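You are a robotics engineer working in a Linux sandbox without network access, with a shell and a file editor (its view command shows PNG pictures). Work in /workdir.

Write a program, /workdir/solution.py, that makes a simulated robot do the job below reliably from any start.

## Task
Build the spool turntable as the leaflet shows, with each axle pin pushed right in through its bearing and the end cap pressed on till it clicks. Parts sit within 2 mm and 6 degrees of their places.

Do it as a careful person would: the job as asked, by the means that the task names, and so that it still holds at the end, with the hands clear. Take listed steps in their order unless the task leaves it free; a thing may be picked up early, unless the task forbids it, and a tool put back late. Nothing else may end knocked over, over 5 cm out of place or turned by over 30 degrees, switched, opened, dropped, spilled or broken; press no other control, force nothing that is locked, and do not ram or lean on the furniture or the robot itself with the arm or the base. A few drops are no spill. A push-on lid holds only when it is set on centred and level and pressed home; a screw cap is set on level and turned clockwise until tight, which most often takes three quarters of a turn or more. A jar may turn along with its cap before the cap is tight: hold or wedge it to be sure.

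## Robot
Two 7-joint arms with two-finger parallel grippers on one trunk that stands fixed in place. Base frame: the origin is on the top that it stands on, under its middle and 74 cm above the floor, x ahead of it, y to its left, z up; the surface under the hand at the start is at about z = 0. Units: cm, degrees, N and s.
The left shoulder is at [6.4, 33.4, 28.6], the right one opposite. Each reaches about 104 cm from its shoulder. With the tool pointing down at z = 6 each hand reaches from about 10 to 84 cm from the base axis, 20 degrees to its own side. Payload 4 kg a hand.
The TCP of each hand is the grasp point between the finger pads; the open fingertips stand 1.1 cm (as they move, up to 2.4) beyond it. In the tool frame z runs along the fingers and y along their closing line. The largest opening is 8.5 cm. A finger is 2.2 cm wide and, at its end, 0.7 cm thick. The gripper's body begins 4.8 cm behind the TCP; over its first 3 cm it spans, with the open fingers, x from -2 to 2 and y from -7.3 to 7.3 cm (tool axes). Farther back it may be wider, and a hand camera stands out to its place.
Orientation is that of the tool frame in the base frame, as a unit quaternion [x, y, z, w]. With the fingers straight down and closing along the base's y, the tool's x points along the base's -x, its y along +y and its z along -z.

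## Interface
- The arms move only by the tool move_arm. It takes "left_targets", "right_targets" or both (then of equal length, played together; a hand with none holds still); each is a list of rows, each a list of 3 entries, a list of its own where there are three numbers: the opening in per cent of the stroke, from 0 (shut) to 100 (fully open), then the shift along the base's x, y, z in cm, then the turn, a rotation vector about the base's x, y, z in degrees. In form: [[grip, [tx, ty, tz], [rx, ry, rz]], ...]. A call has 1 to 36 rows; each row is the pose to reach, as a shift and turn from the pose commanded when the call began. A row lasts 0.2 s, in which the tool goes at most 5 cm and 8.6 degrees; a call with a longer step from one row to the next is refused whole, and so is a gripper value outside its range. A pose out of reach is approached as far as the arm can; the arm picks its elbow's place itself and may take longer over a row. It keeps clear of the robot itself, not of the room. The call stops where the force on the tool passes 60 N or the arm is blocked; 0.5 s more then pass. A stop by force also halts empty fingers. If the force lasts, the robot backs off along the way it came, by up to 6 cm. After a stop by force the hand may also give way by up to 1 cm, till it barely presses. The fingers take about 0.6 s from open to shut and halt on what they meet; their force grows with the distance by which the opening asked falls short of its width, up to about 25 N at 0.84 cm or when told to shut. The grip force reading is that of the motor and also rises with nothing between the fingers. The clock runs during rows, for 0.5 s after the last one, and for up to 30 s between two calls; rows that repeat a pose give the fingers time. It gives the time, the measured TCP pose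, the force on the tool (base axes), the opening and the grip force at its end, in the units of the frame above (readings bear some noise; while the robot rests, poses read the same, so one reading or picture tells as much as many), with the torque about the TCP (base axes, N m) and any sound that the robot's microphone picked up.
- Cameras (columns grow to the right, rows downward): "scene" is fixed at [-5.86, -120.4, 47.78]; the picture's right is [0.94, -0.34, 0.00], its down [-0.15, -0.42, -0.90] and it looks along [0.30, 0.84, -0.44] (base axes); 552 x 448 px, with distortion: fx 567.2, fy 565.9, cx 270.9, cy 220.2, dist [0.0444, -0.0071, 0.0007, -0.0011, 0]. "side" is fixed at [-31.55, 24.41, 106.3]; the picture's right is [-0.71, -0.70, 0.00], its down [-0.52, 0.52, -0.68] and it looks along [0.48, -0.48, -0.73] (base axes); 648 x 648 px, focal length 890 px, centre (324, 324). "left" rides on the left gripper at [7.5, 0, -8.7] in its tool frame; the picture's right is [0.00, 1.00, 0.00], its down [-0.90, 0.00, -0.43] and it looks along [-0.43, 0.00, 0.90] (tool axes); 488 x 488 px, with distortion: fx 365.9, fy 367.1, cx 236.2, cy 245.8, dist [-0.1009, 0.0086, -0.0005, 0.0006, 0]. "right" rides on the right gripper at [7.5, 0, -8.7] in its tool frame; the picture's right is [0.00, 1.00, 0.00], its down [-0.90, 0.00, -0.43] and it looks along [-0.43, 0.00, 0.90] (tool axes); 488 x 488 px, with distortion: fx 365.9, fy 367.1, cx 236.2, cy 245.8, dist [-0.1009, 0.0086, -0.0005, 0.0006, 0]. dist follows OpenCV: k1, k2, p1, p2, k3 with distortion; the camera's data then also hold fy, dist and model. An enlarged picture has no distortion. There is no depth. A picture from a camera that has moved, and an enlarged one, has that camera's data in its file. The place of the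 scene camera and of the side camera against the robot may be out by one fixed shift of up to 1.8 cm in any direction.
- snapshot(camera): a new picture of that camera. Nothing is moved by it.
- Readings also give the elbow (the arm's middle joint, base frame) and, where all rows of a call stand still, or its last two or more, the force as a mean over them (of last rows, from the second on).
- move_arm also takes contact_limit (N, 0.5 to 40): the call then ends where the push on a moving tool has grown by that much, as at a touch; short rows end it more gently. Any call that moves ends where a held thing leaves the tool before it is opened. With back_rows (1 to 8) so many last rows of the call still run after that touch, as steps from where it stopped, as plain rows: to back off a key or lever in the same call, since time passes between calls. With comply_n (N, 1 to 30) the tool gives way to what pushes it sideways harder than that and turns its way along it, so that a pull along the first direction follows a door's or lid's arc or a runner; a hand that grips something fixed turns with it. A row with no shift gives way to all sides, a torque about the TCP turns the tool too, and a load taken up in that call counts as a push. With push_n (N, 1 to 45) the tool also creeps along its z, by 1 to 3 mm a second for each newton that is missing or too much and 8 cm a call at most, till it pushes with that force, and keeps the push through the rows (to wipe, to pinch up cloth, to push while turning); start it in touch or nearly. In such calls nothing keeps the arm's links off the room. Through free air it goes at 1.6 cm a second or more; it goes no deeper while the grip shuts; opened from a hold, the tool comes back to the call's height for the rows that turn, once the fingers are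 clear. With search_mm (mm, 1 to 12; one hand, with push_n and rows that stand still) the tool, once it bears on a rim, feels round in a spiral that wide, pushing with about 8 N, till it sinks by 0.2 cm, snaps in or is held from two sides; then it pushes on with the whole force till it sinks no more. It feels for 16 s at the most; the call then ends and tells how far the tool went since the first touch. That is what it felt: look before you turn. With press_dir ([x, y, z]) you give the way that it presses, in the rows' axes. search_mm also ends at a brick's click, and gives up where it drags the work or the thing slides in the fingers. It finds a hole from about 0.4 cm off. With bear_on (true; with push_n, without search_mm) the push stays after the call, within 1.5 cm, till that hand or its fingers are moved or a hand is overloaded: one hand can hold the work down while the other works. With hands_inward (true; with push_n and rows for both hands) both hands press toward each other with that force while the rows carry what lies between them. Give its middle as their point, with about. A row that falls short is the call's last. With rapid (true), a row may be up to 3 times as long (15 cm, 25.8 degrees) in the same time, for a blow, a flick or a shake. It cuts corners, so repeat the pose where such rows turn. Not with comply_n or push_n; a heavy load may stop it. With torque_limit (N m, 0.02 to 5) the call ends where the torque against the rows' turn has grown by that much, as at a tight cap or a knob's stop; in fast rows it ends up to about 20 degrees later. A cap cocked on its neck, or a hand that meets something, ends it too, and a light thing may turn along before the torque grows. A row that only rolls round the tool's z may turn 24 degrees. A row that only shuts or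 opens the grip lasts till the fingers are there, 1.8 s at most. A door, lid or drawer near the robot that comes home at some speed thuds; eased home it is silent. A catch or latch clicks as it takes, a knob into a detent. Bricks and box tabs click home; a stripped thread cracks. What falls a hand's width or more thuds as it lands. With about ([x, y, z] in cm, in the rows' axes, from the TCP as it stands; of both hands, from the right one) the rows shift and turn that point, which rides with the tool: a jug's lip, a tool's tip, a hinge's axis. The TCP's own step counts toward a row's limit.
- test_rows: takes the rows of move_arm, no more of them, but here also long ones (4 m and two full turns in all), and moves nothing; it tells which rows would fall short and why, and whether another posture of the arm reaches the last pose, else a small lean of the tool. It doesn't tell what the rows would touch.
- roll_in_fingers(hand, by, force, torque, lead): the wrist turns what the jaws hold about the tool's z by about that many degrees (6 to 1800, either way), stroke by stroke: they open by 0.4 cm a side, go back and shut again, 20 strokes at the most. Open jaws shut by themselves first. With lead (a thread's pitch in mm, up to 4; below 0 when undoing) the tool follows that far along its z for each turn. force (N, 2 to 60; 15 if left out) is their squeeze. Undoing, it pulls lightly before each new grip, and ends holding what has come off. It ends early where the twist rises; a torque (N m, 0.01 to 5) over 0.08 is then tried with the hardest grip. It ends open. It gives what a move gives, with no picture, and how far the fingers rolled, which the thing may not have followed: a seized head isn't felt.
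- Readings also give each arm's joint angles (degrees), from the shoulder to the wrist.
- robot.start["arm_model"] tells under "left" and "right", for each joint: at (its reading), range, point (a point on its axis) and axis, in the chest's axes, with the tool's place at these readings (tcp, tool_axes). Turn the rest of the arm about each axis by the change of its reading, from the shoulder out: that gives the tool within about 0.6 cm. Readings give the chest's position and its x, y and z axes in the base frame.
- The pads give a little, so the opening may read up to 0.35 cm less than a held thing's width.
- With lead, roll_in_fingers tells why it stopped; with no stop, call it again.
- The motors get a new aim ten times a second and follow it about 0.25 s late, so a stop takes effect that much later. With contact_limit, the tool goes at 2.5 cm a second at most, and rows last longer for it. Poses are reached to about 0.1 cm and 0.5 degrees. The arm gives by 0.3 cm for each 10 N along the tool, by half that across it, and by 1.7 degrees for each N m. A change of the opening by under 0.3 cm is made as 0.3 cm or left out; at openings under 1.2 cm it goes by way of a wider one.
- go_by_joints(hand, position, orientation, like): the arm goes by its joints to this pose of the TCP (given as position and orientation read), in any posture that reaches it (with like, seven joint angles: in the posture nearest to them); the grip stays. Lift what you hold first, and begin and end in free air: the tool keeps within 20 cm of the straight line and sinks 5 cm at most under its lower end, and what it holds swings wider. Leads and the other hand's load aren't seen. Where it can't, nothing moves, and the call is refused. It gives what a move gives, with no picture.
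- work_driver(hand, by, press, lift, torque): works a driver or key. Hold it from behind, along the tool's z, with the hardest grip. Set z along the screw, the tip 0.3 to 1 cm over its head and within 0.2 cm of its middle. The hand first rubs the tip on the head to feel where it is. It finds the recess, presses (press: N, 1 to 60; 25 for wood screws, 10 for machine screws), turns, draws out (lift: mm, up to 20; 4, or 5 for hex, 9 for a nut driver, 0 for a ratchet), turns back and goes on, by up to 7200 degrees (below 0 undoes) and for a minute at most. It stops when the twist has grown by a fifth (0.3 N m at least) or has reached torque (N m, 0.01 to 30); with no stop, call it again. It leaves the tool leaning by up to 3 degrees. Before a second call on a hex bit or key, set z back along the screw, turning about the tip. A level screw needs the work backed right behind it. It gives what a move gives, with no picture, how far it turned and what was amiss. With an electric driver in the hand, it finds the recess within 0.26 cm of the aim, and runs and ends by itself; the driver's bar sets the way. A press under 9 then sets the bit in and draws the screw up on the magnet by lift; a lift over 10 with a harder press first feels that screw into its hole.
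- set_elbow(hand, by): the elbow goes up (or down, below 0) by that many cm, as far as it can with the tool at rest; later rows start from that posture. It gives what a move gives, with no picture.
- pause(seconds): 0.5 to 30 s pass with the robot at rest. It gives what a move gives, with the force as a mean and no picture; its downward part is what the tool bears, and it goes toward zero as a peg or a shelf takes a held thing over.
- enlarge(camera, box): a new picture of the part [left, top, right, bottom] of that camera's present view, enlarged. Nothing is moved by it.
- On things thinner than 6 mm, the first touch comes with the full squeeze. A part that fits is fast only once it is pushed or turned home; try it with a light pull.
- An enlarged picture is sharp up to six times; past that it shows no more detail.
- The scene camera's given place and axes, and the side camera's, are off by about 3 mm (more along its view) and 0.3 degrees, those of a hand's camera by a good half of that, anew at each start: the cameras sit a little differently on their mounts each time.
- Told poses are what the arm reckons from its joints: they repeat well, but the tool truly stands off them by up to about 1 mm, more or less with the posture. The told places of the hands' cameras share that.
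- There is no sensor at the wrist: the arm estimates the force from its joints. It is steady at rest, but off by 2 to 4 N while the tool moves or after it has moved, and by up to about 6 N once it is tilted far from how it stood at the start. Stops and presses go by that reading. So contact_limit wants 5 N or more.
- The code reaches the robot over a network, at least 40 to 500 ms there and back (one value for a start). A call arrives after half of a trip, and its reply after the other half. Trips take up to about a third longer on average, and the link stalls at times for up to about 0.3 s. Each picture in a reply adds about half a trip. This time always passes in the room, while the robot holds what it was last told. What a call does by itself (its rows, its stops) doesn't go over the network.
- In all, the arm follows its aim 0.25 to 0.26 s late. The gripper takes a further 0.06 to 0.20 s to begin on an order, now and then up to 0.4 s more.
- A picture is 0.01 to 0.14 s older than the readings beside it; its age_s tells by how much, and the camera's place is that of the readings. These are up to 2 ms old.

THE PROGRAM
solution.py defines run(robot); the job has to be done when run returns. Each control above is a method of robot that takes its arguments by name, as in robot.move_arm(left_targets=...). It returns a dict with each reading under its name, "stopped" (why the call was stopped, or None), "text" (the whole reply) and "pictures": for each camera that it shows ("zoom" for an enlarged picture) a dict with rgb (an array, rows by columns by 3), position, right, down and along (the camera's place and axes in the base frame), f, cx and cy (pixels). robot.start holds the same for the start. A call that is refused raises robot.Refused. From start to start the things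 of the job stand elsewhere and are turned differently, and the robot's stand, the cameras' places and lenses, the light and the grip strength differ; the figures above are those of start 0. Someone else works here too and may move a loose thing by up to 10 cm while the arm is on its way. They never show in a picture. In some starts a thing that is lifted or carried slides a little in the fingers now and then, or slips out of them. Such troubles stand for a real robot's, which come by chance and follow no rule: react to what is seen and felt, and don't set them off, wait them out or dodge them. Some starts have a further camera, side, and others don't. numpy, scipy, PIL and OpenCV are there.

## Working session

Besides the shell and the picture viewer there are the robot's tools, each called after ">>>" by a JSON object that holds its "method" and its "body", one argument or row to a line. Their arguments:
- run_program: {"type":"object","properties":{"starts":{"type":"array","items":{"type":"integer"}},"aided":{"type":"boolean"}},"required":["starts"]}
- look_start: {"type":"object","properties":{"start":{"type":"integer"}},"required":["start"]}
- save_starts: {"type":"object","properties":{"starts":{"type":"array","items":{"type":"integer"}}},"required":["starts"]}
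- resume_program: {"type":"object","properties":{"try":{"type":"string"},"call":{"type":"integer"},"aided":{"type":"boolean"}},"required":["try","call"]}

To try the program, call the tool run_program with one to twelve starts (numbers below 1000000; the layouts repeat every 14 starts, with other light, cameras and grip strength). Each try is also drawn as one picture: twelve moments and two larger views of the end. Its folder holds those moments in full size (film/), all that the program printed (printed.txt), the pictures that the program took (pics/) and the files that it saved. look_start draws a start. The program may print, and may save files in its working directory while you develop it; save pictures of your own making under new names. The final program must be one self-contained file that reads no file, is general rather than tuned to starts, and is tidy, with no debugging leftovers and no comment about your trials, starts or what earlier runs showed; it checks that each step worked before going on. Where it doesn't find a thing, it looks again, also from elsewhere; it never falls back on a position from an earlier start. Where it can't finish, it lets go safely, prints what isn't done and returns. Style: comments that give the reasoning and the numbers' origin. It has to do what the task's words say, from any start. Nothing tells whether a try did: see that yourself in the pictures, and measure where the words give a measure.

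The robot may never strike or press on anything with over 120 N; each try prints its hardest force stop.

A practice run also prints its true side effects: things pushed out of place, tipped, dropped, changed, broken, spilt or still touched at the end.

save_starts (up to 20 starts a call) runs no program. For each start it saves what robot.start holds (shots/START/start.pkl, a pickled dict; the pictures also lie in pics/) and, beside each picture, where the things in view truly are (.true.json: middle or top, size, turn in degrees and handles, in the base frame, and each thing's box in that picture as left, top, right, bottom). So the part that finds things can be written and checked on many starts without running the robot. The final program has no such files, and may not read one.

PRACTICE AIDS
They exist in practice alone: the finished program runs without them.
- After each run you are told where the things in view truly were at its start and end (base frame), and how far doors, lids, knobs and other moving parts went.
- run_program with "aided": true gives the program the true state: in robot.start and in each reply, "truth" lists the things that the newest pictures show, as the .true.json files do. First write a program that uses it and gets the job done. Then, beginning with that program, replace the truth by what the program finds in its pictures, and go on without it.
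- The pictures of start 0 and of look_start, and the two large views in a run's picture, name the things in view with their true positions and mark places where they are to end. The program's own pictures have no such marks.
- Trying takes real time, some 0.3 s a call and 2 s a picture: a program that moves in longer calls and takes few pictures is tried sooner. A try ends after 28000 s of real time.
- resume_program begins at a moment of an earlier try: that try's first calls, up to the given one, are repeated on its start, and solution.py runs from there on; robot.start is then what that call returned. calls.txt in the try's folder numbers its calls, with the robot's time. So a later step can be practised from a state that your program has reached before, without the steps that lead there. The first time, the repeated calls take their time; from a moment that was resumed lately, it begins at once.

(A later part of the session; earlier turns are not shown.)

```bash
cd /workdir && cat src/5_arm.py src/7_scene.py
```

```text
# ----------------------------------------------------------------------------------------------
# One arm: what it can reach, and its moves and pictures.
# ----------------------------------------------------------------------------------------------

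class Setback(Exception):
    """Something didn't go as planned. The step is tried again from what is seen then."""


class Failure(Exception):
    """The job cannot be finished."""


# From arm_model: shoulder to elbow, elbow to wrist, and wrist to TCP.
UPPER_ARM, FOREARM, WRIST = 42.1, 31.4, 30.95


class Arm:
    def __init__(self, robot, name):
        self.robot, self.name = robot, name
        self.shoulder = np.array(robot.start['chest position']) + [*robot.start['arm_model'][name]['point'][0][:2], 0]
        self.lens = robot.start['pictures'][name]
        self.mounts = []
        self.table_blueness = None
        self.load, self.grasp = None, None       # the part in the fingers, and its pose in the tool frame
        self.grip = 100.0
        self.rested = True
        self.read(robot.start)

    def read(self, reply):
        self.tool = pose(reply[self.name + '_position'],
                         Rotation.from_quat(reply[self.name + '_orientation']).as_matrix())
        self.width = reply[self.name + '_width']
        self.force = np.array(reply[self.name + '_contact_force'])
        if self.load:
            self.load.pose = self.tool @ self.grasp
        return reply

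    # ---- Reach

    def strain(self, tools):
        """For an array of tool poses: 0 where the arm is at ease with its elbow up, more near a limit,
        and infinite past it. The limits are those of the joints, less a margin. The upper arm also
        has to lean toward the wrist: if it passes the vertical, joint 1 can run round to its end."""
        pointing = tools[..., :3, 2]
        wrist = tools[..., :3, 3] - WRIST * pointing - self.shoulder
        span = norm(wrist, axis=-1, keepdims=True)
        outward = wrist / span
        upward = Z - outward * outward[..., 2:]
        upward /= norm(upward, axis=-1, keepdims=True)
        along = (span ** 2 + FOREARM ** 2 - UPPER_ARM ** 2) / (2 * span)
        forearm = (along * outward - np.sqrt(np.maximum(FOREARM ** 2 - along ** 2, 0)) * upward) / FOREARM
        hinge = np.cross(forearm, pointing)
        bend = np.degrees(np.arctan2(norm(hinge, axis=-1), (forearm * pointing).sum(-1)))
        spin = np.degrees(np.arctan2((hinge * tools[..., :3, 0]).sum(-1), -(hinge * tools[..., :3, 1]).sum(-1)))
        # Joint 5 turns the hinge of the wrist out of the level when the tool leans sideways.
        twist = np.degrees(np.arccos(np.clip((hinge * np.cross(upward, outward)).sum(-1)
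                                             / np.maximum(norm(hinge, axis=-1), 1e-6), -1, 1)))
        elbow_out = ((wrist - FOREARM * forearm) * wrist)[..., :2].sum(-1) / norm(wrist[..., :2], axis=-1)
        room = np.stack([(span[..., 0] - 25.2) / 2, (72.3 - span[..., 0]) / 3, (elbow_out - 2) / 5,
                         (bend - 15) / 12, (112 - bend) / 8,
                         (163 - abs(spin)) / 20, (80 - twist) / 25, (150 - abs(azimuth(wrist))) / 10,
                         (110 + np.sign(self.shoulder[1]) * azimuth(wrist)) / 30])          # not behind the trunk
        return np.where((room > 0).all(0), 0.3 * (np.maximum(1 - room, 0) ** 2).sum(0), np.inf)

    def coordinates(self, tool):
        """Numbers in which a straight line is an easy motion for the joints: the wrist's distance and
        bearing from the shoulder, the TCP's height, the tool's lean (two angles) and its spin."""
        wrist = place_of(tool) - WRIST * tool[:3, 2] - self.shoulder
        local = turn(Z, -azimuth(wrist)) @ tool[:3, :3]
        lean = unit(np.cross(-Z, local[:, 2])) * angle_between(-Z, local[:, 2])
        spin = azimuth((turn(unit(lean), -norm(lean)) @ local)[:, 0])
        return np.array([np.hypot(*wrist[:2]), azimuth(wrist), tool[2, 3], lean[0], lean[1], spin])

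    def tool_at(self, coordinates):
        distance, bearing, height, *lean, spin = coordinates
        lean = np.array([*lean, 0])
        rotation = turn(Z, bearing) @ turn(unit(lean), norm(lean)) @ tool_rotation(180 + spin)
        position = self.shoulder + distance * heading(bearing) + WRIST * rotation[:, 2]
        return pose([*position[:2], height], rotation)

    def swing(self, start, end):
        """Poses along a straight line in those coordinates, at most 3 cm and 7 degrees apart."""
        probes = [self.tool_at(start + (end - start) * k) for k in np.linspace(0, 1, 9)]
        count = 8 * max(max(norm(place_of(b) - place_of(a)) / 3, norm(rotation_vector(b[:3, :3] @ a[:3, :3].T)) / 7)
                        for a, b in zip(probes, probes[1:]))
        return [self.tool_at(start + (end - start) * k) for k in np.linspace(0, 1, int(count) + 2)[1:]]

    # ---- Moves

    def rows(self, path):
        """Rows count from the commanded pose. Counting them from the measured one instead takes
        out whatever error the last move left."""
        rows, last = [], np.zeros(3)
        for goal in path:
            vector = rotation_vector(goal[:3, :3] @ self.tool[:3, :3].T)
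            last = min(vector, vector - 360 * unit(vector), key=lambda option: norm(option - last))     # past half a turn
            rows.append([float(self.grip), (place_of(goal) - place_of(self.tool)).tolist(), last.tolist()])
        return rows

    def would_reach(self, path):
        """The robot's own test, which also knows where the arm would meet the rest of the robot."""
        every = len(path) // 30 + 1
        try:
            reply = self.robot.test_rows(**{self.name + '_targets': self.rows(path[::-every][::-1])})
        except self.robot.Refused:
            return False
        return not reply.get(self.name + ' hand would fall short')

    def command(self, path, **options):
        self.rested = False
        try:
            return self.read(self.robot.move_arm(**{self.name + '_targets': self.rows(path)}, **options))
        except self.robot.Refused as reason:
            raise Setback(f'a move was refused ({reason})')

    def follow(self, path, **options):
        # 24 rows keep a call's whole turn under 180 degrees.
        for first in range(0, len(path), 24):
            reply = self.command(path[first:first + 24], **options)
            if reply['stopped']:
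                raise Setback(f'the {self.name} arm stopped: {reply["stopped"]}')
            if norm(place_of(self.tool) - place_of(path[first:first + 24][-1])) > 1.0:
                raise Setback(f'the {self.name} arm fell short')

    def go(self, goal, step=2.0):
        self.follow(straight(self.tool, goal, step))

    def settle(self, goal):
        """Correct an error of place above half a mm, which is about the least that the joints resolve."""
        for _ in range(2):
            if norm(place_of(goal) - place_of(self.tool)) > 0.05 or not np.allclose(goal[:3, :3], self.tool[:3, :3], atol=0.015):
                self.go(goal, 1.0)

    def feel(self, goal, step=0.3, limit=7.0):
        """Go slowly, and stop at a touch. The force reading wanders by up to 4 N in motion.
        Returns how far short of the goal the hand is."""
        reply = self.command(straight(self.tool, goal, max(step, norm(place_of(goal) - place_of(self.tool)) / 34)),
                             contact_limit=limit)
        return norm(place_of(goal) - place_of(self.tool)) if reply['stopped'] else 0.0

    def open_to(self, width):
        self.grip = float(np.clip(100 * width / OPEN, 0, 100))
        self.command([self.tool] * 2)

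    def raise_elbow(self):
        """The elbow drifts sideways in long moves, and that uses up the range of the wrist."""
        try:
            self.read(self.robot.set_elbow(hand=self.name, by=20))
        except self.robot.Refused:
            pass

    def has_dropped(self):
        return self.load is not None and self.width < held_width(self.load.kind, self.grasp) - 0.45

    def wait(self, seconds):
        self.read(self.robot.pause(seconds=seconds))
        self.rested = True

    # ---- Pictures

    @property
    def mount(self):
        return np.median(self.mounts, axis=0) if self.mounts else CAMERA_PLACE

    def look(self, points=None, border=0.5):
        """A picture of those points and `border` cm around them, or else of the whole view."""
        if not self.rested:
            self.wait(0.5)           # a picture is a little older than the readings that go with it
        size = self.lens['rgb'].shape[0] - 1
        low, side = np.zeros(2), size
        if points is not None:
            local = (apply(inverse(self.tool), points) - self.mount) @ CAMERA_AXES.T
            depth = np.maximum(local[:, 2:], 3.0)
            slopes = np.clip(local[:, :2] / depth, -1, 1)
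            slopes *= 1 + self.lens.get('dist', [0])[0] * (slopes ** 2).sum(1, keepdims=True)
            pixels = np.clip(self.lens['f'] * slopes + [self.lens['cx'], self.lens['cy']], 0, size)
            # Past six times a picture shows no more detail.
            side = int(np.clip(np.ptp(pixels, axis=0).max() + 2 * border * self.lens['f'] / depth.mean(), size / 6, size))
            low = np.clip((pixels.min(0) + pixels.max(0) - side) / 2, 0, size - side)
        left, top = int(low[0]), int(low[1])
        reply = self.robot.enlarge(camera=self.name, box=[left, top, left + side, top + side])
        return Picture(reply['pictures']['zoom'], self.tool, self.width, self.mount)


# ----------------------------------------------------------------------------------------------
# Keeping track of the parts.
# ----------------------------------------------------------------------------------------------

# Views that together cover the table in front of the leaflets and around the arms' columns: the hand's
# bearing from its shoulder, and its spin. An idle hand is parked at its first view.
SURVEY = {'left': [(45, 30), (-40, -110), (-65, 0)],
          'right': [(-80, 0), (-120, 0), (-50, -40), (-20, -55), (20, 55), (50, 40), (70, 0)]}

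# How much of a part's outline must lie on edges. Bare steel mirrors its surroundings, so it gives least.
SUPPORT = {'base': 0.7, 'bearing': 0.45, 'pin': 0.65, 'platter': 0.6, 'cap': 0.6}


class Scene:
    """The hands, the parts and what is known of their places."""

    def __init__(self, robot):
        self.arms = [Arm(robot, name) for name in ('left', 'right')]
        self.room = Room(self.arms)
        self.base, self.platter, self.cap = Part('base'), Part('platter'), Part('cap')
        self.bearings, self.pins = [Part('bearing') for _ in range(4)], [Part('pin') for _ in range(3)]
        self.room.parts = [self.base, *self.bearings, *self.pins, self.platter, self.cap]

    # ---- Getting about

    def route(self, arm, goal):
        """Bring a hand to a pose. Returns False, with the hand unmoved, if there is no way."""
        if norm(place_of(goal) - place_of(arm.tool)) < 0.15 and np.allclose(goal[:3, :3], arm.tool[:3, :3], atol=0.02):
            return True
        for attempt, path in enumerate(islice(routes(self.room, arm, goal, max(arm.width, arm.grip * OPEN / 100)), 4)):
            if attempt == 1:
                arm.raise_elbow()
            if arm.would_reach(path):
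                arm.follow(path)
                return True
        return False

    @staticmethod
    def survey_pose(arm, bearing, spin):
        return arm.tool_at([PARK_DISTANCE, bearing, PARK_HEIGHT, 0, 0, spin])

    def park(self, arm):
        if not self.route(arm, self.survey_pose(arm, *SURVEY[arm.name][0])):
            raise Setback(f'the {arm.name} hand cannot get out of the way')

    def travel(self, arm, goal):
        """Like route, after the other hand has made room."""
        for other in self.arms:
            if other is not arm:
                self.park(other)
        return self.route(arm, goal)

    def visits(self, target, distance, count):
        """Bring a hand to one viewpoint after another. A platter in the fingers blocks the view."""
        arms = [arm for arm in self.arms if arm.load is not self.platter]
        ways = islice(viewpoints(self.room, arms, target, distance), count + 3)
        return islice((arm for arm, tool in ways if self.travel(arm, tool)), count)

    # ---- Parts whose places are about known

    def sight(self, arm, part, guesses, spread, reach, axes=np.eye(3), shape=None):
        """Take a picture of a part and fit its shape, starting from each guess."""
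        shape = shape or SHAPES[part.kind]
        corners = np.vstack([apply(guess, solid.corners) for guess in guesses for solid in shape])
        others = self.room.robot + self.room.bodies(without=[part])
        return best_fit(arm.look(corners, reach + 0.3), shape, guesses, spread, reach, others, axes)

    def locate(self, arm, part, reach):
        """Measure a part that rests within `reach` of where it was. Its height is known from what it
        rests on, to within the 1 mm by which the hand's pose may be off."""
        covered = part is self.base and self.platter.seat
        seen = self.platter if covered else part
        lean = 3.0 if part.kind == 'bearing' else 0.3
        found = self.sight(arm, seen, [seen.pose], [reach, reach, 0.06, lean, lean, 8 * reach], reach)
        # Fingers that hold a pin hide all of the base but one fork, whose edges are faint.
        if found.support < (0.4 if part is self.base and found.length < 20 else SUPPORT[seen.kind]):
            part.found = False
            raise Setback(f'the {part.kind} is not where it was')
        part.pose = shifted(part.pose, (place_of(found.pose) - place_of(seen.pose)) * [1, 1, 0]) if covered else found.pose

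    def measure_load(self, arm):
        """Measure the part in the fingers. The pads centre it and keep its axis parallel to them, but it
        may slide or swivel between them."""
        part = arm.load
        guesses = [part.pose]
        if part.kind == 'pin' and not is_lengthwise(arm.grasp):
            # A pin lies on a flat, so it is taken across its corners (1.61 cm). In the fingers it may roll
            # onto its flats (1.40 cm) and sink by 2.5 mm. The opening tells how far it has rolled.
            for _ in range(5):
                if 1.44 < arm.width < 1.57:
                    arm.wait(1.0)
            was = (azimuth(arm.grasp[1]) + 30) % 60 - 30
            now = 30.0 if arm.width < 1.5 else 0.0
            rolled = part.pose @ pose(rotation=turn(Z, was - now))
            guesses = [rolled] + [shifted(rolled, 0.25 * arm.tool[:3, 2])] * int(abs(abs(was) - now) > 15)
        for reach in (0.3, 0.9):
            found = self.sight(arm, part, guesses, [reach / 2, 0.03, reach / 2, 0.5, 20 * reach, 0.5], reach,
                               arm.tool[:3, :3])
            if found.support >= SUPPORT[part.kind]:
                part.pose, arm.grasp = found.pose, inverse(arm.tool) @ found.pose
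                return
        raise Setback(f'the {part.kind} in the fingers is unclear')

    def sits_in(self, part, seat):
        """Look for a part in a seat, which leaves it little freedom except along its way out."""
        way = unit(seat.way_out)
        side = unit(np.cross(way, [1, 2, 3]))
        at_hand = [arm for arm in self.arms if level_distance(place_of(arm.tool), place_of(seat.pose)) < 4 and arm.tool[2, 3] < 15]
        for arm in chain(at_hand, self.visits(place_of(seat.pose), 17, 3)):
            self.locate(arm, self.base, 0.5)
            guess = pose(place_of(seat.pose), (part.pose if part.seat else seat.pose)[:3, :3])
            found = self.sight(arm, part, [guess, shifted(guess, 0.5 * way)], [0.4, 0.06, 0.06, 3, 3, 3], 0.4,
                               np.array([way, side, np.cross(way, side)]).T)
            if found.support >= SUPPORT[part.kind] - 0.1:
                if part.seat is not seat:
                    part.set_seat(seat)
                part.pose, part.found, part.checked = found.pose, True, True
                return True
        return False

    def inspect(self, part):
        if not self.sits_in(part, part.seat):
            part.set_seat(None)
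            part.found = False
            raise Setback(f'the {part.kind} is not in its place')

    # ---- Searching

    def top_view(self, pictures, hidden=()):
        view = TopView()
        for arm, picture in pictures:
            view.add(picture, arm.table_blueness, self.room.robot + [body for part in hidden for body in part.bodies()])
        return view

    def sweep(self, offset):
        """(arm, picture) from all over the table, with the views' bearings changed by `offset`."""
        pictures = []
        for arm in self.arms:
            if not arm.load:
                arm.grip = 100.0
                for bearing, spin in SURVEY[arm.name][::-1 if arm.name == 'left' else 1]:
                    if self.travel(arm, self.survey_pose(arm, bearing + offset, spin)):
                        pictures.append((arm, arm.look()))
        return pictures

    def calibrate(self, arm, pictures):
        """The camera's place on the hand, and the colour of the table in its pictures."""
        arm.mounts += [mount for mount in map(measure_mount, pictures) if mount is not None]
        blueness = []
        for picture in pictures:
            picture.eye = apply(picture.tool, arm.mount)
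            rows, columns = picture.rgb.shape[:2]
            ground = picture.on_level(np.stack(np.meshgrid(np.arange(columns), np.arange(rows)), -1), 0)
            # The robot stands on the table, and most of what lies just in front of it is bare.
            bare = (abs(ground[..., 0] - 17) < 13) & (abs(ground[..., 1]) < 45)
            blueness.append(picture.blueness()[bare & ~picture.covered_by(picture.hand + self.room.robot)])
        arm.table_blueness = np.median(np.concatenate(blueness))

    def candidates(self, view, kind):
        """Places in a top view where a part of that kind may lie."""
        if kind in ('base', 'platter'):
            centre = view.disc('orange', BASE_RADIUS) if kind == 'base' else view.disc('grey', PLATTER_RADIUS)
            return [] if centre is None else [centre]
        # Seen from above a pin covers 4 cm2, the cap 4 to 7, and a bearing's seal 2 at the most.
        colour, smallest, largest = {'pin': ('green', 1.2, 8), 'cap': ('red', 2.5, 9), 'bearing': ('red', 0.3, 4)}[kind]
        ground = grown(footprints(self.room.bodies()), 0.5)
        return [points.mean(0) for points in view.blobs(view.share(colour), smallest, largest, ground)]

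    def identify(self, part, place):
        """Take a close look, and if need be a second from elsewhere, at whether and how the part lies there."""
        covered = part is self.base and self.platter.seat
        seen = self.platter if covered else part
        guesses = [shifted(guess, seen.pose[2, 3] * Z if covered else 0) for guess in resting_poses(seen.kind, place)]
        for arm in self.visits(np.array([*place, 0.5]), 30, 2):
            found = self.sight(arm, seen, guesses, [0.7, 0.7, 0.1, 1, 1, 15], 1.5 if covered else 0.8)
            if found.support >= SUPPORT[seen.kind]:
                if covered:
                    part.pose = shifted(part.pose, (place_of(found.pose) - place_of(seen.pose)) * [1, 1, 0])
                elif part is self.base and part.pose is not None:
                    # The three forks look alike; take it that the base has turned as little as may be.
                    part.pose = max(found.pose @ SPINS[::16], key=lambda frame: frame[:3, 0] @ part.pose[:3, 0])
                else:
                    part.pose = found.pose
                part.found = True
                return True
        return False

    def survey(self):
        """Map the table and find the parts. A second round, from other places, adds what the first missed."""
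        for arm in self.arms:
            # Nothing is known yet, so only go up, and in from the wall.
            arm.go(shifted(arm.tool, max(PARK_HEIGHT - arm.tool[2, 3], 0) * Z), 3.0)
            arm.go(self.survey_pose(arm, *arm.coordinates(arm.tool)[[1, 5]]), 3.0)
        pictures = []
        for offset in (0, 15):
            pictures += self.sweep(offset)
            for arm in self.arms:
                self.calibrate(arm, [picture for taker, picture in pictures if taker is arm])
            view = self.top_view(pictures)
            rack = view.rack()
            places = {kind: self.candidates(view, kind) for kind in ('base', 'pin', 'platter', 'cap')}
            if rack is not None and len(places['pin']) >= 3 and all(places.values()):
                break
        rough = []
        if rack is not None:
            self.room.rack = [(solid, rack) for solid in RACK]
            frames = [pose([x, 0, 1.5], np.array([Y, Z, X]).T) for x in RACK_SLOTS] + [pose([RACK_PEG, 0, 1.6])]
            for bearing, frame in zip(self.bearings, frames):
                bearing.pose, bearing.found = rack @ frame, True
        for kind, count in (('base', 1), ('pin', 3), ('platter', 1), ('cap', 1)):
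            rough += [(Solid(rings((norm(PART_POINTS[kind][:, :2], axis=1).max(), 0))), pose([*place, 0]))
                      for place in places[kind][:count]]
        # Slanted views smear a thing by up to 2 cm beyond its foot.
        explained = grown(footprints(self.room.rack + self.room.robot + rough), 2.0)
        self.room.table, heights = view.obstacles(explained)
        self.room.heights = cv2.dilate(heights, ring_kernel(0, 0.75))
        for kind, kind_places in places.items():
            for place in kind_places:
                missing = [part for part in self.room.parts if part.kind == kind and not part.found]
                if missing:
                    self.identify(missing[0], place)

    def search(self, part, seats):
        """Find a part that has been moved or has fallen: first around its last place, then everywhere."""
        def picture_sets():
            if part.pose is not None:
                for distance in (30, 45):
                    for arm in self.visits(place_of(part.pose) * [1, 1, 0], distance, 3):
                        yield [(arm, arm.look())]
            for offset in (0, 15):
                yield self.sweep(offset)

        covered = part is self.base and self.platter.seat
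        rivals = [other for other in self.room.parts if other.kind in ('bearing', 'pin', 'cap') and not covered]
        for pictures in picture_sets():
            for place in self.candidates(self.top_view(pictures, rivals), 'platter' if covered else part.kind)[:4]:
                if self.identify(part, place):
                    return
        raise Failure(f'the {part.kind} cannot be found')
```

```bash
cd /workdir && cat src/6_plan.py
```

```text
# ----------------------------------------------------------------------------------------------
# Planning: which hand takes a part how, and along which way it travels.
# ----------------------------------------------------------------------------------------------

class Part:
    def __init__(self, kind, frame=None):
        self.kind, self.seat, self.local = kind, None, frame
        self.found = frame is not None           # if not, the pose is where it was last seen
        self.checked = False                     # seen in its seat since it was last disturbed
        self.pressed = False                     # felt or heard to be home

    @property
    def pose(self):
        """A part in a seat goes wherever the base goes."""
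        return self.seat.origin @ self.local if self.seat else self.local

    @pose.setter
    def pose(self, frame):
        self.local = inverse(self.seat.origin) @ frame if self.seat else frame

    def set_seat(self, seat):
        frame, self.seat = self.pose, seat
        self.pose, self.checked, self.pressed = frame, False, False

    def bodies(self):
        return [(solid, self.pose) for solid in SHAPES[self.kind] if solid.faces is not None and self.found]


class Seat:
    """Where a part belongs, and the `way_out` from there to where it is just free of its neighbours.
    Both are given in the frame of `holder`, the turntable base, or with none in the robot's frame."""

    def __init__(self, kind, name, frame, way_out, holder=None):
        self.kind, self.name, self.holder = kind, name, holder
        self.local, self.local_way_out = frame, np.array(way_out, float)

    @property
    def origin(self):
        return self.holder.pose if self.holder else pose()

    @property
    def pose(self):
        return self.origin @ self.local

    @property
    def way_out(self):
        return self.origin[:3, :3] @ self.local_way_out


def leaflet_steps(base):
    """The leaflet's steps 2 to 6, each a list of seats. Each way out ends 4 mm clear."""
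    def at_fork(fork, radius):
        # z points to the post, and a flat of the pin's hexagon head lies on top, as the leaflet draws it.
        return pose(rotation=turn(Z, 120 * fork)) @ pose([radius, 0, AXLE_HEIGHT], np.array([Y, -Z, -X]).T)

    def on_post(kind, name, height, underside):
        return [Seat(kind, name, pose(height * Z), (POST_TOP + 0.4 + underside - height) * Z, base)]

    return [[Seat('bearing', f'bearing {k + 1} in its fork', at_fork(k, FORK_RADIUS), 2.3 * Z, base) for k in range(3)],
            [Seat('pin', f'axle pin {k + 1}', at_fork(k, FORK_OUTSIDE), (PIN_SHANK + 0.4) * heading(120 * k), base)
             for k in range(3)],
            on_post('bearing', 'the bearing on the post', SHOULDER_TOP + 0.35, 0.35),
            on_post('platter', 'the platter', AXLE_HEIGHT + 1.1, 0.0),
            on_post('cap', 'the end cap', 5.9, CAP_HEIGHT / 2)]


class Room:
    """All that a hand has to keep clear of."""

    def __init__(self, arms):
        self.robot = [(solid, pose()) for solid in TRUNK] + [(COLUMN, pose(arm.shoulder * [1, 1, 0])) for arm in arms]
        self.rack, self.parts = [], []
        self.heights = np.full(GRID.shape[:2], 28.0)       # until the table has been seen
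        self.table = np.zeros(GRID.shape[:2], bool)

    def bodies(self, without=()):
        return self.rack + [body for part in self.parts if part not in without for body in part.bodies()]

    def vacant(self, radius, without=()):
        """The cells of the table that have nothing within that distance."""
        taken = ~self.table | (self.heights > 0) | footprints(self.robot[:1] + self.robot[3:] + self.bodies(without))
        return ndimage.distance_transform_edt(~taken) * CELL > radius

    def is_clear(self, tools, width, margin, without=(), load=None):
        """Whether a hand at these poses keeps that margin. It grows behind the fingertips, where an
        error of angle counts for more. `load` gives the points of a held part in the tool frame."""
        local = hand_points(round(min(width, OPEN), 1))
        if load is not None:
            local = np.vstack([local, load])
        tools = np.asarray(tools)
        points = (local @ tools[:, :3, :3].transpose(0, 2, 1) + tools[:, None, :3, 3]).reshape(-1, 3)
        margins = (margin + np.zeros(len(tools)))[:, None] + 0.05 * np.clip(-local[:, 2], 0, 14)
        return self.is_free(points, margins.ravel(), without)

    def is_free(self, points, margins, without=()):
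        if (points[:, 2] - margins < self.heights[cell_of(points)]).any() or (points[:, 0] + margins > WALL).any():
            return False
        low, high = points.min(0) - margins.max(), points.max(0) + margins.max()
        for solid, frame in self.robot + self.bodies(without):
            corners = apply(frame, solid.corners)
            if (corners.max(0) > low).all() and (corners.min(0) < high).all():
                near = ((points > corners.min(0) - margins[:, None]) & (points < corners.max(0) + margins[:, None])).all(1)
                if (solid.distance(apply(inverse(frame), points[near])) < margins[near]).any():
                    return False
        return True


# For each kind: the width in the fingers, where along its axis it is held, and how far below that
# point the pads may reach, best first (what is there above rack, disc or table, less about 1.5 mm).
GRIPS = {'bearing': (2.2, 0.0, (0.9, 0.55, 0.24)), 'pin': (1.6, 0.0, (0.55, 0.45)), 'cap': (2.2, 0.0, (0.55,)),
         'platter': (5.2, 1.3, (0.7,)), 'base': (0.8, 5.0, (1.1,))}
SPARE = 1.2          # how much wider than the part the fingers open
BACK_OFF = 5.0       # from this far behind a grasp the part is in view past the fingertips
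MOST_LEAN = 57.0
TRAVEL_HEIGHT = 10.0          # fingers and load then pass over the post, wherever someone has put the base
BASE_LIFT = 0.7               # the base is carried just over the rack's plate
PARK_DISTANCE, PARK_HEIGHT = 39.0, 33.0          # clear of the leaflets, with the arm at ease
SPINS = np.array([pose(rotation=turn(Z, angle)) for angle in np.arange(0, 360, 7.5)])
TILTS = np.array([pose(rotation=turn(Y, angle)) for angle in np.arange(0, 360, 7.5)])
FLIP = pose(rotation=turn(X, 180))


def lean_of(tools):
    return np.degrees(np.arccos(np.clip(-tools[..., 2, 2], -1, 1)))


def backed_off(tools, distance=BACK_OFF):
    return tools @ pose(-distance * Z)


def raised(tools, shift):
    return pose(shift) @ tools


def awkwardness(arm, tools, *passing):
    """The cost of working at these poses, which is infinite if they or those passed on the way are out of reach."""
    lean = lean_of(tools)
    cost = np.where(lean < MOST_LEAN, (lean / 30) ** 2, np.inf) + arm.strain(tools)
    return cost + sum(np.where(np.isfinite(arm.strain(other)), 0, np.inf) for other in passing)


def is_lengthwise(grasp):
    return abs(grasp[1, 2]) > 0.7


def held_width(kind, grasp):
    return PIN_HEAD + PIN_SHANK if is_lengthwise(grasp) else GRIPS[kind][0]


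def grasps(part):
    """Ways to take a part, as (family, cost, tool pose). Those of a family differ by a spin about the
    part's axis. The jaws close across that axis, but a pin in a tight spot can also be taken by its ends."""
    _, along, rooms = GRIPS[part.kind]
    axis = part.pose[:3, 2]
    across = unit(np.cross(Z, axis)) if abs(axis[2]) < 0.999 else unit(np.cross(axis, X))
    upright = pose(apply(part.pose, along * Z), np.array([np.cross(across, axis), across, axis]).T)
    families = [upright @ SPINS[::2 if abs(axis[2]) > 0.9 else 1] @ tilted for tilted in TILTS]
    if part.kind == 'pin':
        families += [upright @ pose((PIN_SHANK - PIN_HEAD) / 2 * Z, turn(X, side)) @ tilted[None]
                     for side in (-90, 90) for tilted in TILTS]
    for family, tools in enumerate(families):
        # A sideways lean brings one finger low, which only the bearing's height leaves room for.
        tools = tools[(lean_of(tools) < MOST_LEAN) & (abs(tools[:, 2, 1]) < (0.4 if part.kind == 'bearing' else 0.1))]
        for tool, (rank, room) in product(tools, enumerate(rooms)):
            if part.kind == 'bearing' and min(abs(axis @ tool[:3, :3] @ unit(depth * Z - CAMERA_PLACE))
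                                              for depth in (1.5, 1.5 + BACK_OFF)) < 0.25:
                break                     # the camera would see the seal edge on
            # As far as it can be from the pad's lower side edge and from its tip.
            down_x, down_z = unit(-tool[2, [0, 2]])
            tip = fingertip(held_width(part.kind, inverse(tool) @ part.pose))
            inset = min(1.1, room / max(2 * abs(down_x), 1e-6))
            grasp = tool @ pose([-np.sign(down_x) * (1.1 - inset), 0, (room - inset * abs(down_x)) / down_z - tip])
            cost = 0.5 * rank
            if family >= len(TILTS):
                cost += 0.5
            elif part.kind == 'pin' and abs(tool[:3, 2] @ axis) > 0.4:
                grasp, cost = shifted(grasp, -axis * PIN_HEAD / 2), cost + 3
            elif part.kind == 'pin':
                # The pads stay 2.5 mm behind the head's face, so that the head reaches the fork first.
                pad = apply(grasp, box((-1.1, 1.1), [0], (tip, tip - 1.7)))
                grasp = shifted(grasp, -axis * (0.25 + ((pad - place_of(part.pose)) @ axis).max()))
                cost += (down_x / 0.25) ** 2 + (0.8 if tool[:3, 0] @ axis > 0 else 0)
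            yield (family, rank), cost, grasp


def placings(arm, seat, grasp):
    """The part's poses that suit a seat (it may spin about its axis), the tool poses, and their cost."""
    frames = seat.pose @ SPINS
    extra = np.zeros(len(SPINS))
    if seat.kind == 'bearing':
        # Either face may lead. In a fork it may also be let go 3.5 mm early, where the pads need that.
        frames, extra = np.vstack([frames, seat.pose @ FLIP @ SPINS]), np.tile(extra, 2)
        if abs(seat.pose[2, 2]) < 0.5:
            frames, extra = np.vstack([frames, raised(frames, 0.35 * Z)]), np.r_[extra, extra + 1.0]
    elif seat.kind == 'pin':
        extra[np.arange(len(SPINS)) % 8 != 0] = 2.0 if seat.holder else 1.0        # no flat on top
    tools = frames @ inverse(grasp)
    cost = extra + awkwardness(arm, tools, raised(tools, seat.way_out), raised(tools, seat.way_out + 4 * Z),
                               backed_off(tools))
    return frames, tools, cost


def clear_placings(room, arm, part, seat, grasp):
    """(cost, the part's pose) for the placings at which the hand touches nothing, the best first."""
    frames, tools, cost = placings(arm, seat, grasp)
    width = held_width(part.kind, grasp)
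    if seat.holder and is_lengthwise(grasp):
        return
    for index in np.argsort(cost)[:min(20, np.isfinite(cost).sum())]:
        tool = tools[index]
        entry = shifted(tool, seat.way_out)
        if (room.is_clear([tool, backed_off(tool, 2), backed_off(tool)], width + 0.6, 0.08, [part])
                and room.is_clear([shifted(tool, seat.way_out / 2), entry, shifted(entry, 4 * Z)], width, 0.08, [part])):
            yield cost[index], frames[index]


class Plan:
    def __init__(self, cost, arm, part, seat, grasp):
        self.cost, self.arm, self.part, self.seat = cost, arm, part, seat
        self.grasp = grasp           # the part's pose in the tool frame


def plan_transfer(room, arms, part, seat, shunned=()):
    """The best way for one hand to bring a part to a seat, or None. `shunned` are (arm, tool pose) of
    grasps that have failed."""
    def in_hand(tool):
        return inverse(tool) @ part.pose

    ways = list(grasps(part))
    if not ways:
        return None
    tools = np.array([tool for _, _, tool in ways])
    options = []
    for arm in arms:
        at_seat = {}
        for (family, cost, tool), at_part in zip(ways, awkwardness(arm, tools, backed_off(tools), raised(tools, 7 * Z))):
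            if np.isfinite(at_part):
                if family not in at_seat:
                    at_seat[family] = placings(arm, seat, in_hand(tool))[2].min()
                cost += at_part + sum(1.5 for other, failed in shunned if other is arm
                                      and norm(rotation_vector(failed[:3, :3].T @ tool[:3, :3])) < 20)
                options.append((cost + at_seat[family], cost, arm, family, tool))
    options = sorted((option for option in options if np.isfinite(option[0])), key=lambda option: option[0])
    best, placed = None, {}
    for least, cost, arm, family, tool in options[:500]:
        if best and least > best.cost - 0.05:
            break
        grasp = in_hand(tool)
        if placed.get((arm, family), True) and room.is_clear([tool, backed_off(tool, 2), backed_off(tool), shifted(tool, 3 * Z)],
                                                             held_width(part.kind, grasp) + SPARE, 0.06, [part]):
            if (arm, family) not in placed:
                placed[arm, family] = next(clear_placings(room, arm, part, seat, grasp), None)
            if placed[arm, family] and (not best or cost + placed[arm, family][0] < best.cost):
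                best = Plan(cost + placed[arm, family][0], arm, part, seat, grasp)
    return best


def carrying(start, end, step=2.0, turn_step=15.0):
    """The base's poses on its way from one place on the table to another."""
    start, end = shifted(start, BASE_LIFT * Z), shifted(end, BASE_LIFT * Z)
    return np.array([start] + straight(start, end, step, turn_step))


def plan_base_move(room, arms, base, frame):
    """The best way to take the base by its post, with all that is on it, to that pose; or None."""
    carried = [base] + [part for part in room.parts if part.seat]
    frames = carrying(base.pose, frame)
    load = np.vstack([apply(inverse(base.pose) @ part.pose, PART_POINTS[part.kind]) for part in carried])
    points = np.vstack([apply(passed, load) for passed in frames])
    if not room.is_free(points, np.full(len(points), 0.3), carried):
        return None
    holds = np.array([inverse(base.pose) @ tool for _, _, tool in grasps(base)])
    tools = frames @ holds[:, None]
    options = [(cost, arm, path) for arm in arms
               for cost, path in zip(awkwardness(arm, tools, backed_off(tools)).max(1), tools) if np.isfinite(cost)]
    for cost, arm, path in sorted(options, key=lambda option: option[0])[:40]:
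        if room.is_clear([*path, *backed_off(path[[0, -1]])], GRIPS['base'][0] + SPARE, 0.3, carried):
            return Plan(cost, arm, base, Seat('base', 'a handier place', frame, BASE_LIFT * Z),
                        inverse(path[0]) @ frames[0])
    return None


def routes(room, arm, goal, width):
    """Paths to a pose that keep clear of everything, the shortest first. They go up, across and down,
    and if need be by way of stops at which the hand hangs straight down and has room to spin."""
    without, load = [], None
    if arm.load:
        without, load = [arm.load], apply(arm.grasp, PART_POINTS[arm.load.kind])

    def passable(path, margin, load):
        # An arm that starts past a limit has to be let out of it.
        in_reach = np.isfinite(arm.strain(np.array(path)))[0 if np.isfinite(arm.strain(arm.tool)) else 3:].all()
        return in_reach and room.is_clear(path, width, margin, without, load)

    def climb(tool):
        """Straight up, or back along the fingers where something is overhead."""
        for direction in (Z, tool[:3, 2] / tool[2, 2]):
            path = straight(tool, shifted(tool, direction * max(TRAVEL_HEIGHT - tool[2, 3], 0)), 2.5)
            if passable(path, 0.05, None):
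                return path
        return [tool]

    @lru_cache(maxsize=None)
    def leg(a, b):
        path = arm.swing(stops[a], stops[b])
        # The ends may lie close to something; the margin for the arm's lag grows away from them.
        count = np.arange(len(path))
        from_ends = np.minimum(count + 1 if a == 0 else 3, count[::-1] if b == 1 else 3)
        return path if passable(path, np.minimum(0.06 + 0.28 * from_ends, 0.9), load) else None

    up, down = climb(arm.tool), climb(goal)
    ends = np.array([arm.coordinates(up[-1]), arm.coordinates(down[-1])])
    stops = [*ends] + [end + [0, 0, rise, 0, 0, 0] for end in ends for rise in (5, 12)]
    stops += [np.array([distance, bearing + aside, height, 0, 0, spin]) for distance, bearing, aside, height, spin in product(
        (30, PARK_DISTANCE, 50, 60), ends[:, 1], (-25, -10, 0, 10, 25), (TRAVEL_HEIGHT, 20, PARK_HEIGHT), ends[:, 5])]
    places = np.array([[*place_of(arm.tool_at(stop)), stop[5] / 20] for stop in stops])
    # Each stop counts as 8 cm of way. A load is kept low, so that it falls only a little if it slips out.
    lengths = norm(places[:, None] - places, axis=2) + 8 + (places[:, 2] if arm.load else 0)
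    for _ in range(600):
        before = dijkstra(lengths, indices=0, return_predecessors=True)[1]
        order = [1]
        while order[0] > 0:
            order.insert(0, before[order[0]])
        if order[0] < 0:
            return
        blocked = [stop for stop in order[1:-1] if not leg(stop, stop)]
        lengths[:, blocked] = 0
        if not blocked:
            legs = list(zip(order, order[1:]))
            bad = next((pair for pair in legs if not leg(*pair)), None)
            if not bad:
                # The corners are repeated, or the arm would cut them.
                yield up + up[-1:] + [tool for pair in legs for tool in leg(*pair) + leg(*pair)[-1:]] + down[-2::-1] + [goal]
            lengths[bad or max(legs, key=lambda pair: lengths[pair])] = 0


def easiest(room, arms, tools, width, without=()):
    """(arm, tool pose) for those poses that a hand can reach and back away from, the easiest first."""
    tools = np.array(tools)
    options = []
    for arm in arms:
        detour = norm(tools[:, :3, 3] - place_of(arm.tool), axis=1) / 100 + (1 - tools[:, :3, 0] @ arm.tool[:3, 0]) / 8
        costs = awkwardness(arm, tools, backed_off(tools)) + detour
        options += [(cost, arm, tool) for cost, tool in zip(costs, tools) if np.isfinite(cost)]
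    for _, arm, tool in sorted(options, key=lambda option: option[0]):
        if room.is_clear([tool, backed_off(tool, 2), backed_off(tool)], width, 0.08, [*without, arm.load]):
            yield arm, tool


def in_view(room, tool, target):
    """Whether that point lies in the open part of the hand camera's view, with 3 cm free around it."""
    eye = apply(tool, CAMERA_PLACE)
    across, down, depth = CAMERA_AXES @ (apply(inverse(tool), target) - CAMERA_PLACE)
    if not (abs(across) < 0.45 * depth and -0.45 * depth < down < 0.1 * depth):
        return False
    shares = np.linspace(0.2, 0.9, 15)
    return room.is_free(target + shares[:, None] * (eye - target), 3 * (1 - shares), room.parts)


def viewpoints(room, arms, target, distance):
    """(arm, tool pose) from which that point can be seen from about that far, each from another side."""
    rotations = [tool_rotation(yaw, pitch) for yaw in range(0, 360, 15) for pitch in (-15, 0, 15, 30)]
    tools = [pose(target - rotation @ (CAMERA_PLACE + distance * CAMERA_AXES[2]), rotation) for rotation in rotations]
    here = [(arm, arm.tool) for arm in arms if 0.7 < norm(apply(arm.tool, CAMERA_PLACE) - target) / distance < 1.4]
    sights = []
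    for source in (here, easiest(room, arms, tools, OPEN)):
        for arm, tool in source:
            sight = target - apply(tool, CAMERA_PLACE)
            if all(angle_between(sight, other) > 25 for other in sights) and in_view(room, tool, target):
                sights.append(sight)
                yield arm, tool


def spare_places(room, arms, part, near):
    """Places on the table, 6 cm apart, with room for the fingers around a part. The first are those
    near that point where both hands work with ease, which is about 48 cm from their shoulders."""
    radius = norm(PART_POINTS[part.kind][:, :2], axis=1).max()
    places = GRID[::4, ::4][room.vacant(max(radius + 1.5, 5.0), [part])[::4, ::4]]
    costs = norm(places - near[:2], axis=1) / 20
    costs += sum(np.minimum(((norm(places - arm.shoulder[:2], axis=1) - 48) / 17) ** 2, 2) for arm in arms)
    while np.isfinite(costs).any():
        place = places[costs.argmin()]
        costs[norm(places - place, axis=1) < 6] = np.inf
        yield place


def resting_poses(kind, place):
    """The ways in which a part can lie on the table there; the first are those in which it is laid out."""
    def spun(height, rotation, angles):
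        return [pose([*place[:2], height], turn(Z, angle) @ rotation) for angle in angles]
    on_side = np.array([Y, Z, X]).T
    if kind == 'base':
        return spun(0, np.eye(3), range(0, 120, 20))
    if kind == 'platter':
        return spun(0, np.eye(3), [0])
    if kind == 'bearing':
        return spun(0.35, np.eye(3), [0]) + spun(1.1, on_side, range(0, 180, 30))
    if kind == 'cap':
        return spun(CAP_HEIGHT / 2, np.eye(3), [0]) + spun(1.1, on_side, range(0, 360, 45))
    return [frame @ pose(0.45 * Z) for frame in spun(0.7, on_side, range(0, 360, 30))] + spun(PIN_HEAD, np.eye(3), [0, 30])
```

```bash
cd /workdir && cat src/3_vision.py src/4_map.py
```

```text
# ----------------------------------------------------------------------------------------------
# Pictures, and poses found by laying a shape's outlines onto the edges in a picture.
# ----------------------------------------------------------------------------------------------

class Picture:
    """An enlarged (so distortion-free) picture of a hand camera, with the pose and opening of the hand."""

    def __init__(self, data, tool, width, mount):
        self.rgb = cv2.GaussianBlur(data['rgb'].astype(np.float32), (0, 0), 0.8)
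        self.axes = np.array([data['right'], data['down'], data['along']], float)
        self.eye = apply(tool, mount)
        self.focal, self.centre = data['f'], np.array([data['cx'], data['cy']])
        self.tool, self.width = tool, width
        self.hand = [(solid, tool) for solid in hand_solids(width, 0.06)]

    def project(self, points):
        local = (points - self.eye) @ self.axes.T
        return self.centre + self.focal * local[..., :2] / np.maximum(local[..., 2:], 0.5)

    def on_level(self, pixels, height):
        """Where the lines of sight through these pixels meet a level plane."""
        rays = ((pixels - self.centre) / self.focal) @ self.axes[:2] + self.axes[2]
        return self.eye + rays * ((height - self.eye[2]) / np.minimum(rays[..., 2:], -0.05))

    def scale(self, point):
        """Pixels for each cm at that point."""
        return self.focal / max((point - self.eye) @ self.axes[2], 1.0)

    def shows(self, pixels, border=3):
        return ((pixels > border) & (pixels < np.array(self.rgb.shape[1::-1]) - 1 - border)).all(-1)

    def colour(self, name):
        """0 to 1 for each pixel. Channel differences are taken against the brightness, so that they
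        hold in shade and under a colour cast; each ramp lies midway between the part and its rivals."""
        if name == 'lighter':
            return 2 * np.log(self.rgb.mean(2) + 5)
        red, green, blue = self.rgb.transpose(2, 0, 1) / (self.rgb.max(2) + 10)
        score = {'green': green - np.maximum(red, blue) - 0.12,
                 'red': red - green - 1.5 * np.maximum(green - blue, 0) - 0.15,
                 'orange': np.minimum(red - blue - 0.3, 2 * (green - blue) - 0.15)}[name]
        return np.clip(score / 0.2, 0, 1)

    def blueness(self):
        smooth = cv2.GaussianBlur(self.rgb, (0, 0), 1.0) + 8
        return np.log(smooth[..., 2] / smooth[..., 0])

    def covered_by(self, bodies):
        """The pixels that these (solid, pose) pairs fill, with a border of a few pixels."""
        mask = np.zeros(self.rgb.shape[:2], np.uint8)
        for solid, frame in bodies:
            corners = apply(frame, solid.corners)
            if ((corners - self.eye) @ self.axes[2]).max() > 1:
                cv2.fillConvexPoly(mask, cv2.convexHull(self.project(corners).astype(np.int32)), 1)
        return cv2.dilate(mask, np.ones((11, 11), np.uint8)) > 0


def sample(image, pixels):
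    pixels = pixels.astype(np.float32)
    return cv2.remap(image, pixels[..., 0], pixels[..., 1], cv2.INTER_LINEAR, borderMode=cv2.BORDER_REPLICATE)


def outline(picture, solid, frame, spacing=5.0):
    """Points along the solid's outline as the camera sees it, and their outward normals in the picture."""
    corners = apply(frame, solid.corners)
    pixels = picture.project(corners)
    order = cv2.convexHull(pixels.astype(np.float32), returnPoints=False)[:, 0]
    following = np.roll(order, -1)
    sides = pixels[following] - pixels[order]
    lengths = np.maximum(norm(sides, axis=1), 1e-6)
    ends = np.cumsum(lengths)
    along = np.arange(spacing / 2, ends[-1], max(spacing, ends[-1] / 400))
    side = np.searchsorted(ends, along)
    share = 1 - (ends[side] - along) / lengths[side]
    points = corners[order[side]] + share[:, None] * (corners[following[side]] - corners[order[side]])
    return points, sides[side][:, ::-1] * [1, -1] / lengths[side, None]


def visible_outlines(picture, shape, frame, others):
    """(solid, points, normals) for what can be seen of the shape. `others` are (solid, pose) in the way."""
    for solid in shape:
        if solid.traced:
            points, normals = outline(picture, solid, frame)
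            seen = picture.shows(picture.project(points), 6)
            for other, where in [(s, frame) for s in shape if s is not solid] + list(others):
                back = inverse(where)
                seen[seen] = ~other.hides(apply(back, points[seen]), apply(back, picture.eye))
            if seen.any():
                yield solid, points[seen], normals[seen]


def nearest_edges(picture, pixels, normals, reach, colour):
    """Along each normal, how many pixels away the likeliest edge lies, and how clear it is (0 to 1)."""
    steps = np.arange(-reach - 4, reach + 5)
    lines = pixels[:, None] + steps[:, None] * normals[:, None]
    profile = sample(picture.rgb, lines)
    contrast = norm(profile[:, 2:] - profile[:, :-2], axis=2)[:, 2:-2]
    before, here, after = contrast[:, :-2], contrast[:, 1:-1], contrast[:, 2:]
    clear = np.where((here >= before) & (here > after), here ** 2 / (here ** 2 + 8.0 ** 2), 0)
    if colour is not None:
        inside = sample(colour, lines)
        clear = clear * np.clip(1.5 * (inside[:, :-8] - inside[:, 8:]), 0, 1)
    steps = steps[4:-4]
    best = (np.arange(len(pixels)), (clear * np.exp(-(steps / reach) ** 2)).argmax(1))
    fraction = 0.5 * (after - before)[best] / np.maximum((2 * here - before - after)[best], 1e-6)
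    return steps[best[1]] + np.clip(fraction, -0.5, 0.5), clear[best]


class Fit:
    """A pose, the share of the visible outline that lies on edges, and that outline's length in cm."""

    def __init__(self, frame, support=0.0, length=0.0):
        self.pose, self.support, self.length = frame, support, length


def fit(picture, shape, guess, spread, reach, others=(), axes=np.eye(3)):
    """Refine a pose. `spread` is how far the guess may be off: along the three `axes` in cm, then
    about them in degrees. Edges are sought up to `reach` cm from the outline, then ever nearer."""
    spread = np.array(spread, float)
    scale = picture.scale(place_of(guess))
    colours = {solid.colour: picture.colour(solid.colour) for solid in shape if solid.colour}
    size = max(norm(solid.middle) + solid.radius for solid in shape) + reach
    sight = unit(place_of(guess) - picture.eye)
    others = [(solid, where) for solid, where in picture.hand + list(others)
              if norm(np.cross(apply(where, solid.middle) - picture.eye, sight)) < solid.radius + size]
    change, frame, result = np.zeros(6), guess, Fit(guess)
    for share in (1, 1, 0.6, 0.35, 0.2, 0.1, 0):
        search = int(max(4, reach * scale * share))
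        rows, misses, clarity = [], [], []
        for solid, points, normals in visible_outlines(picture, shape, frame, others):
            colour = colours.get(solid.colour)
            pixels = picture.project(points)
            miss, clear = nearest_edges(picture, pixels, normals, search, 1 - colour if solid.hole else colour)
            # How each point moves along its normal for a shift and a turn of the body.
            gradient = np.array([((picture.project(points + 0.01 * axis) - pixels) * normals).sum(1) / 0.01
                                 for axis in np.eye(3)]).T
            rows.append(np.c_[gradient @ axes, np.radians(np.cross(points - place_of(frame), gradient)) @ axes])
            misses.append(miss)
            clarity.append(clear)
        if not rows:
            return Fit(guess)
        rows, misses, clarity = np.vstack(rows), np.concatenate(misses), np.concatenate(clarity)
        step = np.zeros(6)
        for tolerance in np.geomspace(search, max(search / 5, 0.8), 5):
            weights = clarity / (1 + ((misses - rows @ step) / tolerance) ** 2) ** 2
            # Neighbouring points share their errors, so each counts as if it were good to 2 px.
            weighted = rows.T * weights / 2.0 ** 2
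            step = np.linalg.solve(weighted @ rows + np.diag(spread ** -2), weighted @ misses - change / spread ** 2)
        change = change + step
        vector = axes @ change[3:]
        frame = pose(place_of(guess) + axes @ change[:3], turn(unit(vector), norm(vector)) @ guess[:3, :3])
        matched = (abs(misses - rows @ step) < max(1.5, 0.025 * scale)) & (clarity > 0.25)
        result = Fit(frame, matched.mean(), len(rows) * 5.0 / scale)
    return result


def best_fit(picture, shape, guesses, *arguments):
    return max((fit(picture, shape, guess, *arguments) for guess in guesses), key=lambda f: f.support)


# The light grey side faces of the fully open fingers, in the tool frame.
FINGER_FACES = [Solid(box([1.04], [side * 4.45, side * 4.965], [-2.61, 0.87]), 'lighter') for side in (-1, 1)]


def measure_mount(picture):
    """Where the camera sits on the hand, from where it sees the open fingers; None if they are unclear."""
    bare = copy.copy(picture)
    bare.hand = []
    found = fit(bare, FINGER_FACES, picture.tool, [0.4] * 3 + [0.15] * 3, 0.6, (), picture.tool[:3, :3])
    error = place_of(found.pose) - place_of(picture.tool)
    return apply(inverse(picture.tool), picture.eye - error) if found.support > 0.7 else None


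# ----------------------------------------------------------------------------------------------
# The table from above: where the parts roughly lie, and what else stands in the way.
# ----------------------------------------------------------------------------------------------

CELL = 0.25
GRID = np.stack(np.meshgrid(np.arange(-25, 62, CELL), np.arange(-105, 55, CELL), indexing='ij'), -1)


def cell_of(points):
    index = np.rint((np.asarray(points)[..., :2] - GRID[0, 0]) / CELL).astype(int)
    return np.clip(index[..., 0], 0, GRID.shape[0] - 1), np.clip(index[..., 1], 0, GRID.shape[1] - 1)


def ring_kernel(inner, outer):
    steps = np.arange(-int(outer / CELL), int(outer / CELL) + 1) * CELL
    radius = np.hypot(*np.meshgrid(steps, steps))
    return ((radius >= inner) & (radius <= outer)).astype(np.uint8)


def grown(mask, distance):
    return cv2.dilate(mask.astype(np.uint8), ring_kernel(0, distance)) > 0


def footprints(bodies):
    """The cells over which these (solid, pose) pairs lie."""
    mask = np.zeros(GRID.shape[:2], np.uint8)
    for solid, frame in bodies:
        cells = np.column_stack(cell_of(apply(frame, solid.corners))[::-1]).astype(np.int32)
        cv2.fillConvexPoly(mask, cv2.convexHull(cells), 1)
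    return mask > 0


class TopView:
    """Counts for each cell of the table how many pictures showed it, and in which colour."""

    def __init__(self):
        self.seen = np.zeros(GRID.shape[:2], np.float32)
        self.votes = {name: self.seen.copy() for name in ('table', 'grey', 'green', 'red', 'orange')}

    def add(self, picture, table_blueness, in_the_way):
        # Half a cm up is about the middle of the parts, so that they keep their place from all sides.
        points = np.dstack([GRID, np.full(GRID.shape[:2], 0.5)])
        pixels = picture.project(points)
        steep = norm(GRID - picture.eye[:2], axis=2) < 2 * picture.eye[2]
        covered = picture.covered_by(picture.hand + in_the_way).astype(np.float32)
        seen = picture.shows(pixels) & steep & (sample(covered, pixels) == 0)
        colours = {name: picture.colour(name) for name in ('green', 'red', 'orange')}
        plain = np.maximum.reduce(list(colours.values())) < 0.3
        # Grey things are about 0.24 less blue than the table under any light.
        offset = picture.blueness() - table_blueness
        colours['table'] = plain & (abs(offset) < 0.125)
        colours['grey'] = plain & (offset < -0.125) & (offset > -0.5)
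        self.seen += seen
        for name, image in colours.items():
            self.votes[name] += seen * sample(image.astype(np.float32), pixels)

    def share(self, name):
        return self.votes[name] / np.maximum(self.seen, 1)

    def blobs(self, share, smallest, largest, ground=False):
        """The points of each patch of that area (cm2) that has table, or known `ground`, around it,
        the clearest first. That leaves out the leaflets' drawings and bits of other equipment."""
        labels, _ = ndimage.label(share > 0.45)
        areas = np.bincount(labels.ravel()) * CELL ** 2
        found = []
        for label in np.flatnonzero((areas >= smallest) & (areas <= largest)):
            patch = labels == label
            around = grown(patch, 1.75) & ~grown(patch, 0.75) & (self.seen > 0)
            clear = np.maximum(self.share('table'), ground)[around].mean() if around.any() else 0
            if clear > 0.55:
                found.append((clear * share[patch].mean(), GRID[patch]))
        return [points for _, points in sorted(found, key=lambda entry: -entry[0])]

    def disc(self, name, radius):
        """The middle of the best disc of that colour and size with table around it, or None."""
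        def mean(colour, kernel):
            def spread(image):
                return cv2.filter2D(image, -1, kernel / kernel.sum(), borderType=cv2.BORDER_CONSTANT)
            seen = spread(np.minimum(self.seen, 1))
            return np.where(seen > 0.4, spread(self.share(colour)) / np.maximum(seen, 0.4), 0)
        inside = mean(name, ring_kernel(radius - 2.5, radius - 0.25))
        outside = mean('table', ring_kernel(radius + 0.25, radius + 1.5))
        best = np.unravel_index((inside + outside).argmax(), inside.shape)
        return GRID[best] if inside[best] > 0.7 and outside[best] > 0.55 else None

    def rack(self):
        """The pose of the bearing rack, a grey strip of 18.5 x 3 cm, with x toward the flat bearing."""
        for points in self.blobs(self.share('grey') + self.share('red'), 35, 90):
            centre, sides, angle = cv2.minAreaRect(points.astype(np.float32))
            if 17 < max(sides) < 21 and min(sides) < 5:
                along = heading(angle if sides[0] > sides[1] else angle + 90)
                offsets = (points - centre) @ along[:2]
                redness = self.share('red')[cell_of(points)]
                sign = 1 if redness[offsets > 6].sum() > redness[offsets < -6].sum() else -1
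                return pose([*centre, 0], turn(Z, azimuth(sign * along)))
        return None

    def obstacles(self, explained):
        """Where the table is, and how high things may be where no picture showed it. The `explained`
        cells hold known things."""
        # Only what hangs together with the table counts as free: the leaflets have table-blue drawings.
        labels, _ = ndimage.label((self.votes['table'] > 0.6) | explained)
        free = labels == 1 + np.bincount(labels.ravel(), minlength=2)[1:].argmax()
        # Wide unknown areas are the leaflets or what lies past the table. A leaflet is 27 cm high
        # and leans away at 58 degrees, so count up from the last free cell on the robot's side.
        kernel = np.ones((int(8 / CELL) + 1, int(24 / CELL) + 1), np.uint8)
        wide = grown(cv2.morphologyEx((~free).astype(np.uint8), cv2.MORPH_OPEN, kernel), 3.0) & ~free
        rows = np.arange(len(free))[:, None]
        last_free = np.maximum.accumulate(np.where(free, rows, -1), axis=0)
        slope = np.where(last_free < 0, 0, np.minimum(1 + 1.7 * CELL * (rows - last_free), 28))
        # The other equipment on the table is up to 8 cm high. Thin lines are edges and scratches.
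        small = cv2.morphologyEx((~free & ~wide).astype(np.uint8), cv2.MORPH_OPEN, ring_kernel(0, 1.25))
        return ~wide, np.where(wide, slope, 9.0 * small).astype(np.float32)
```

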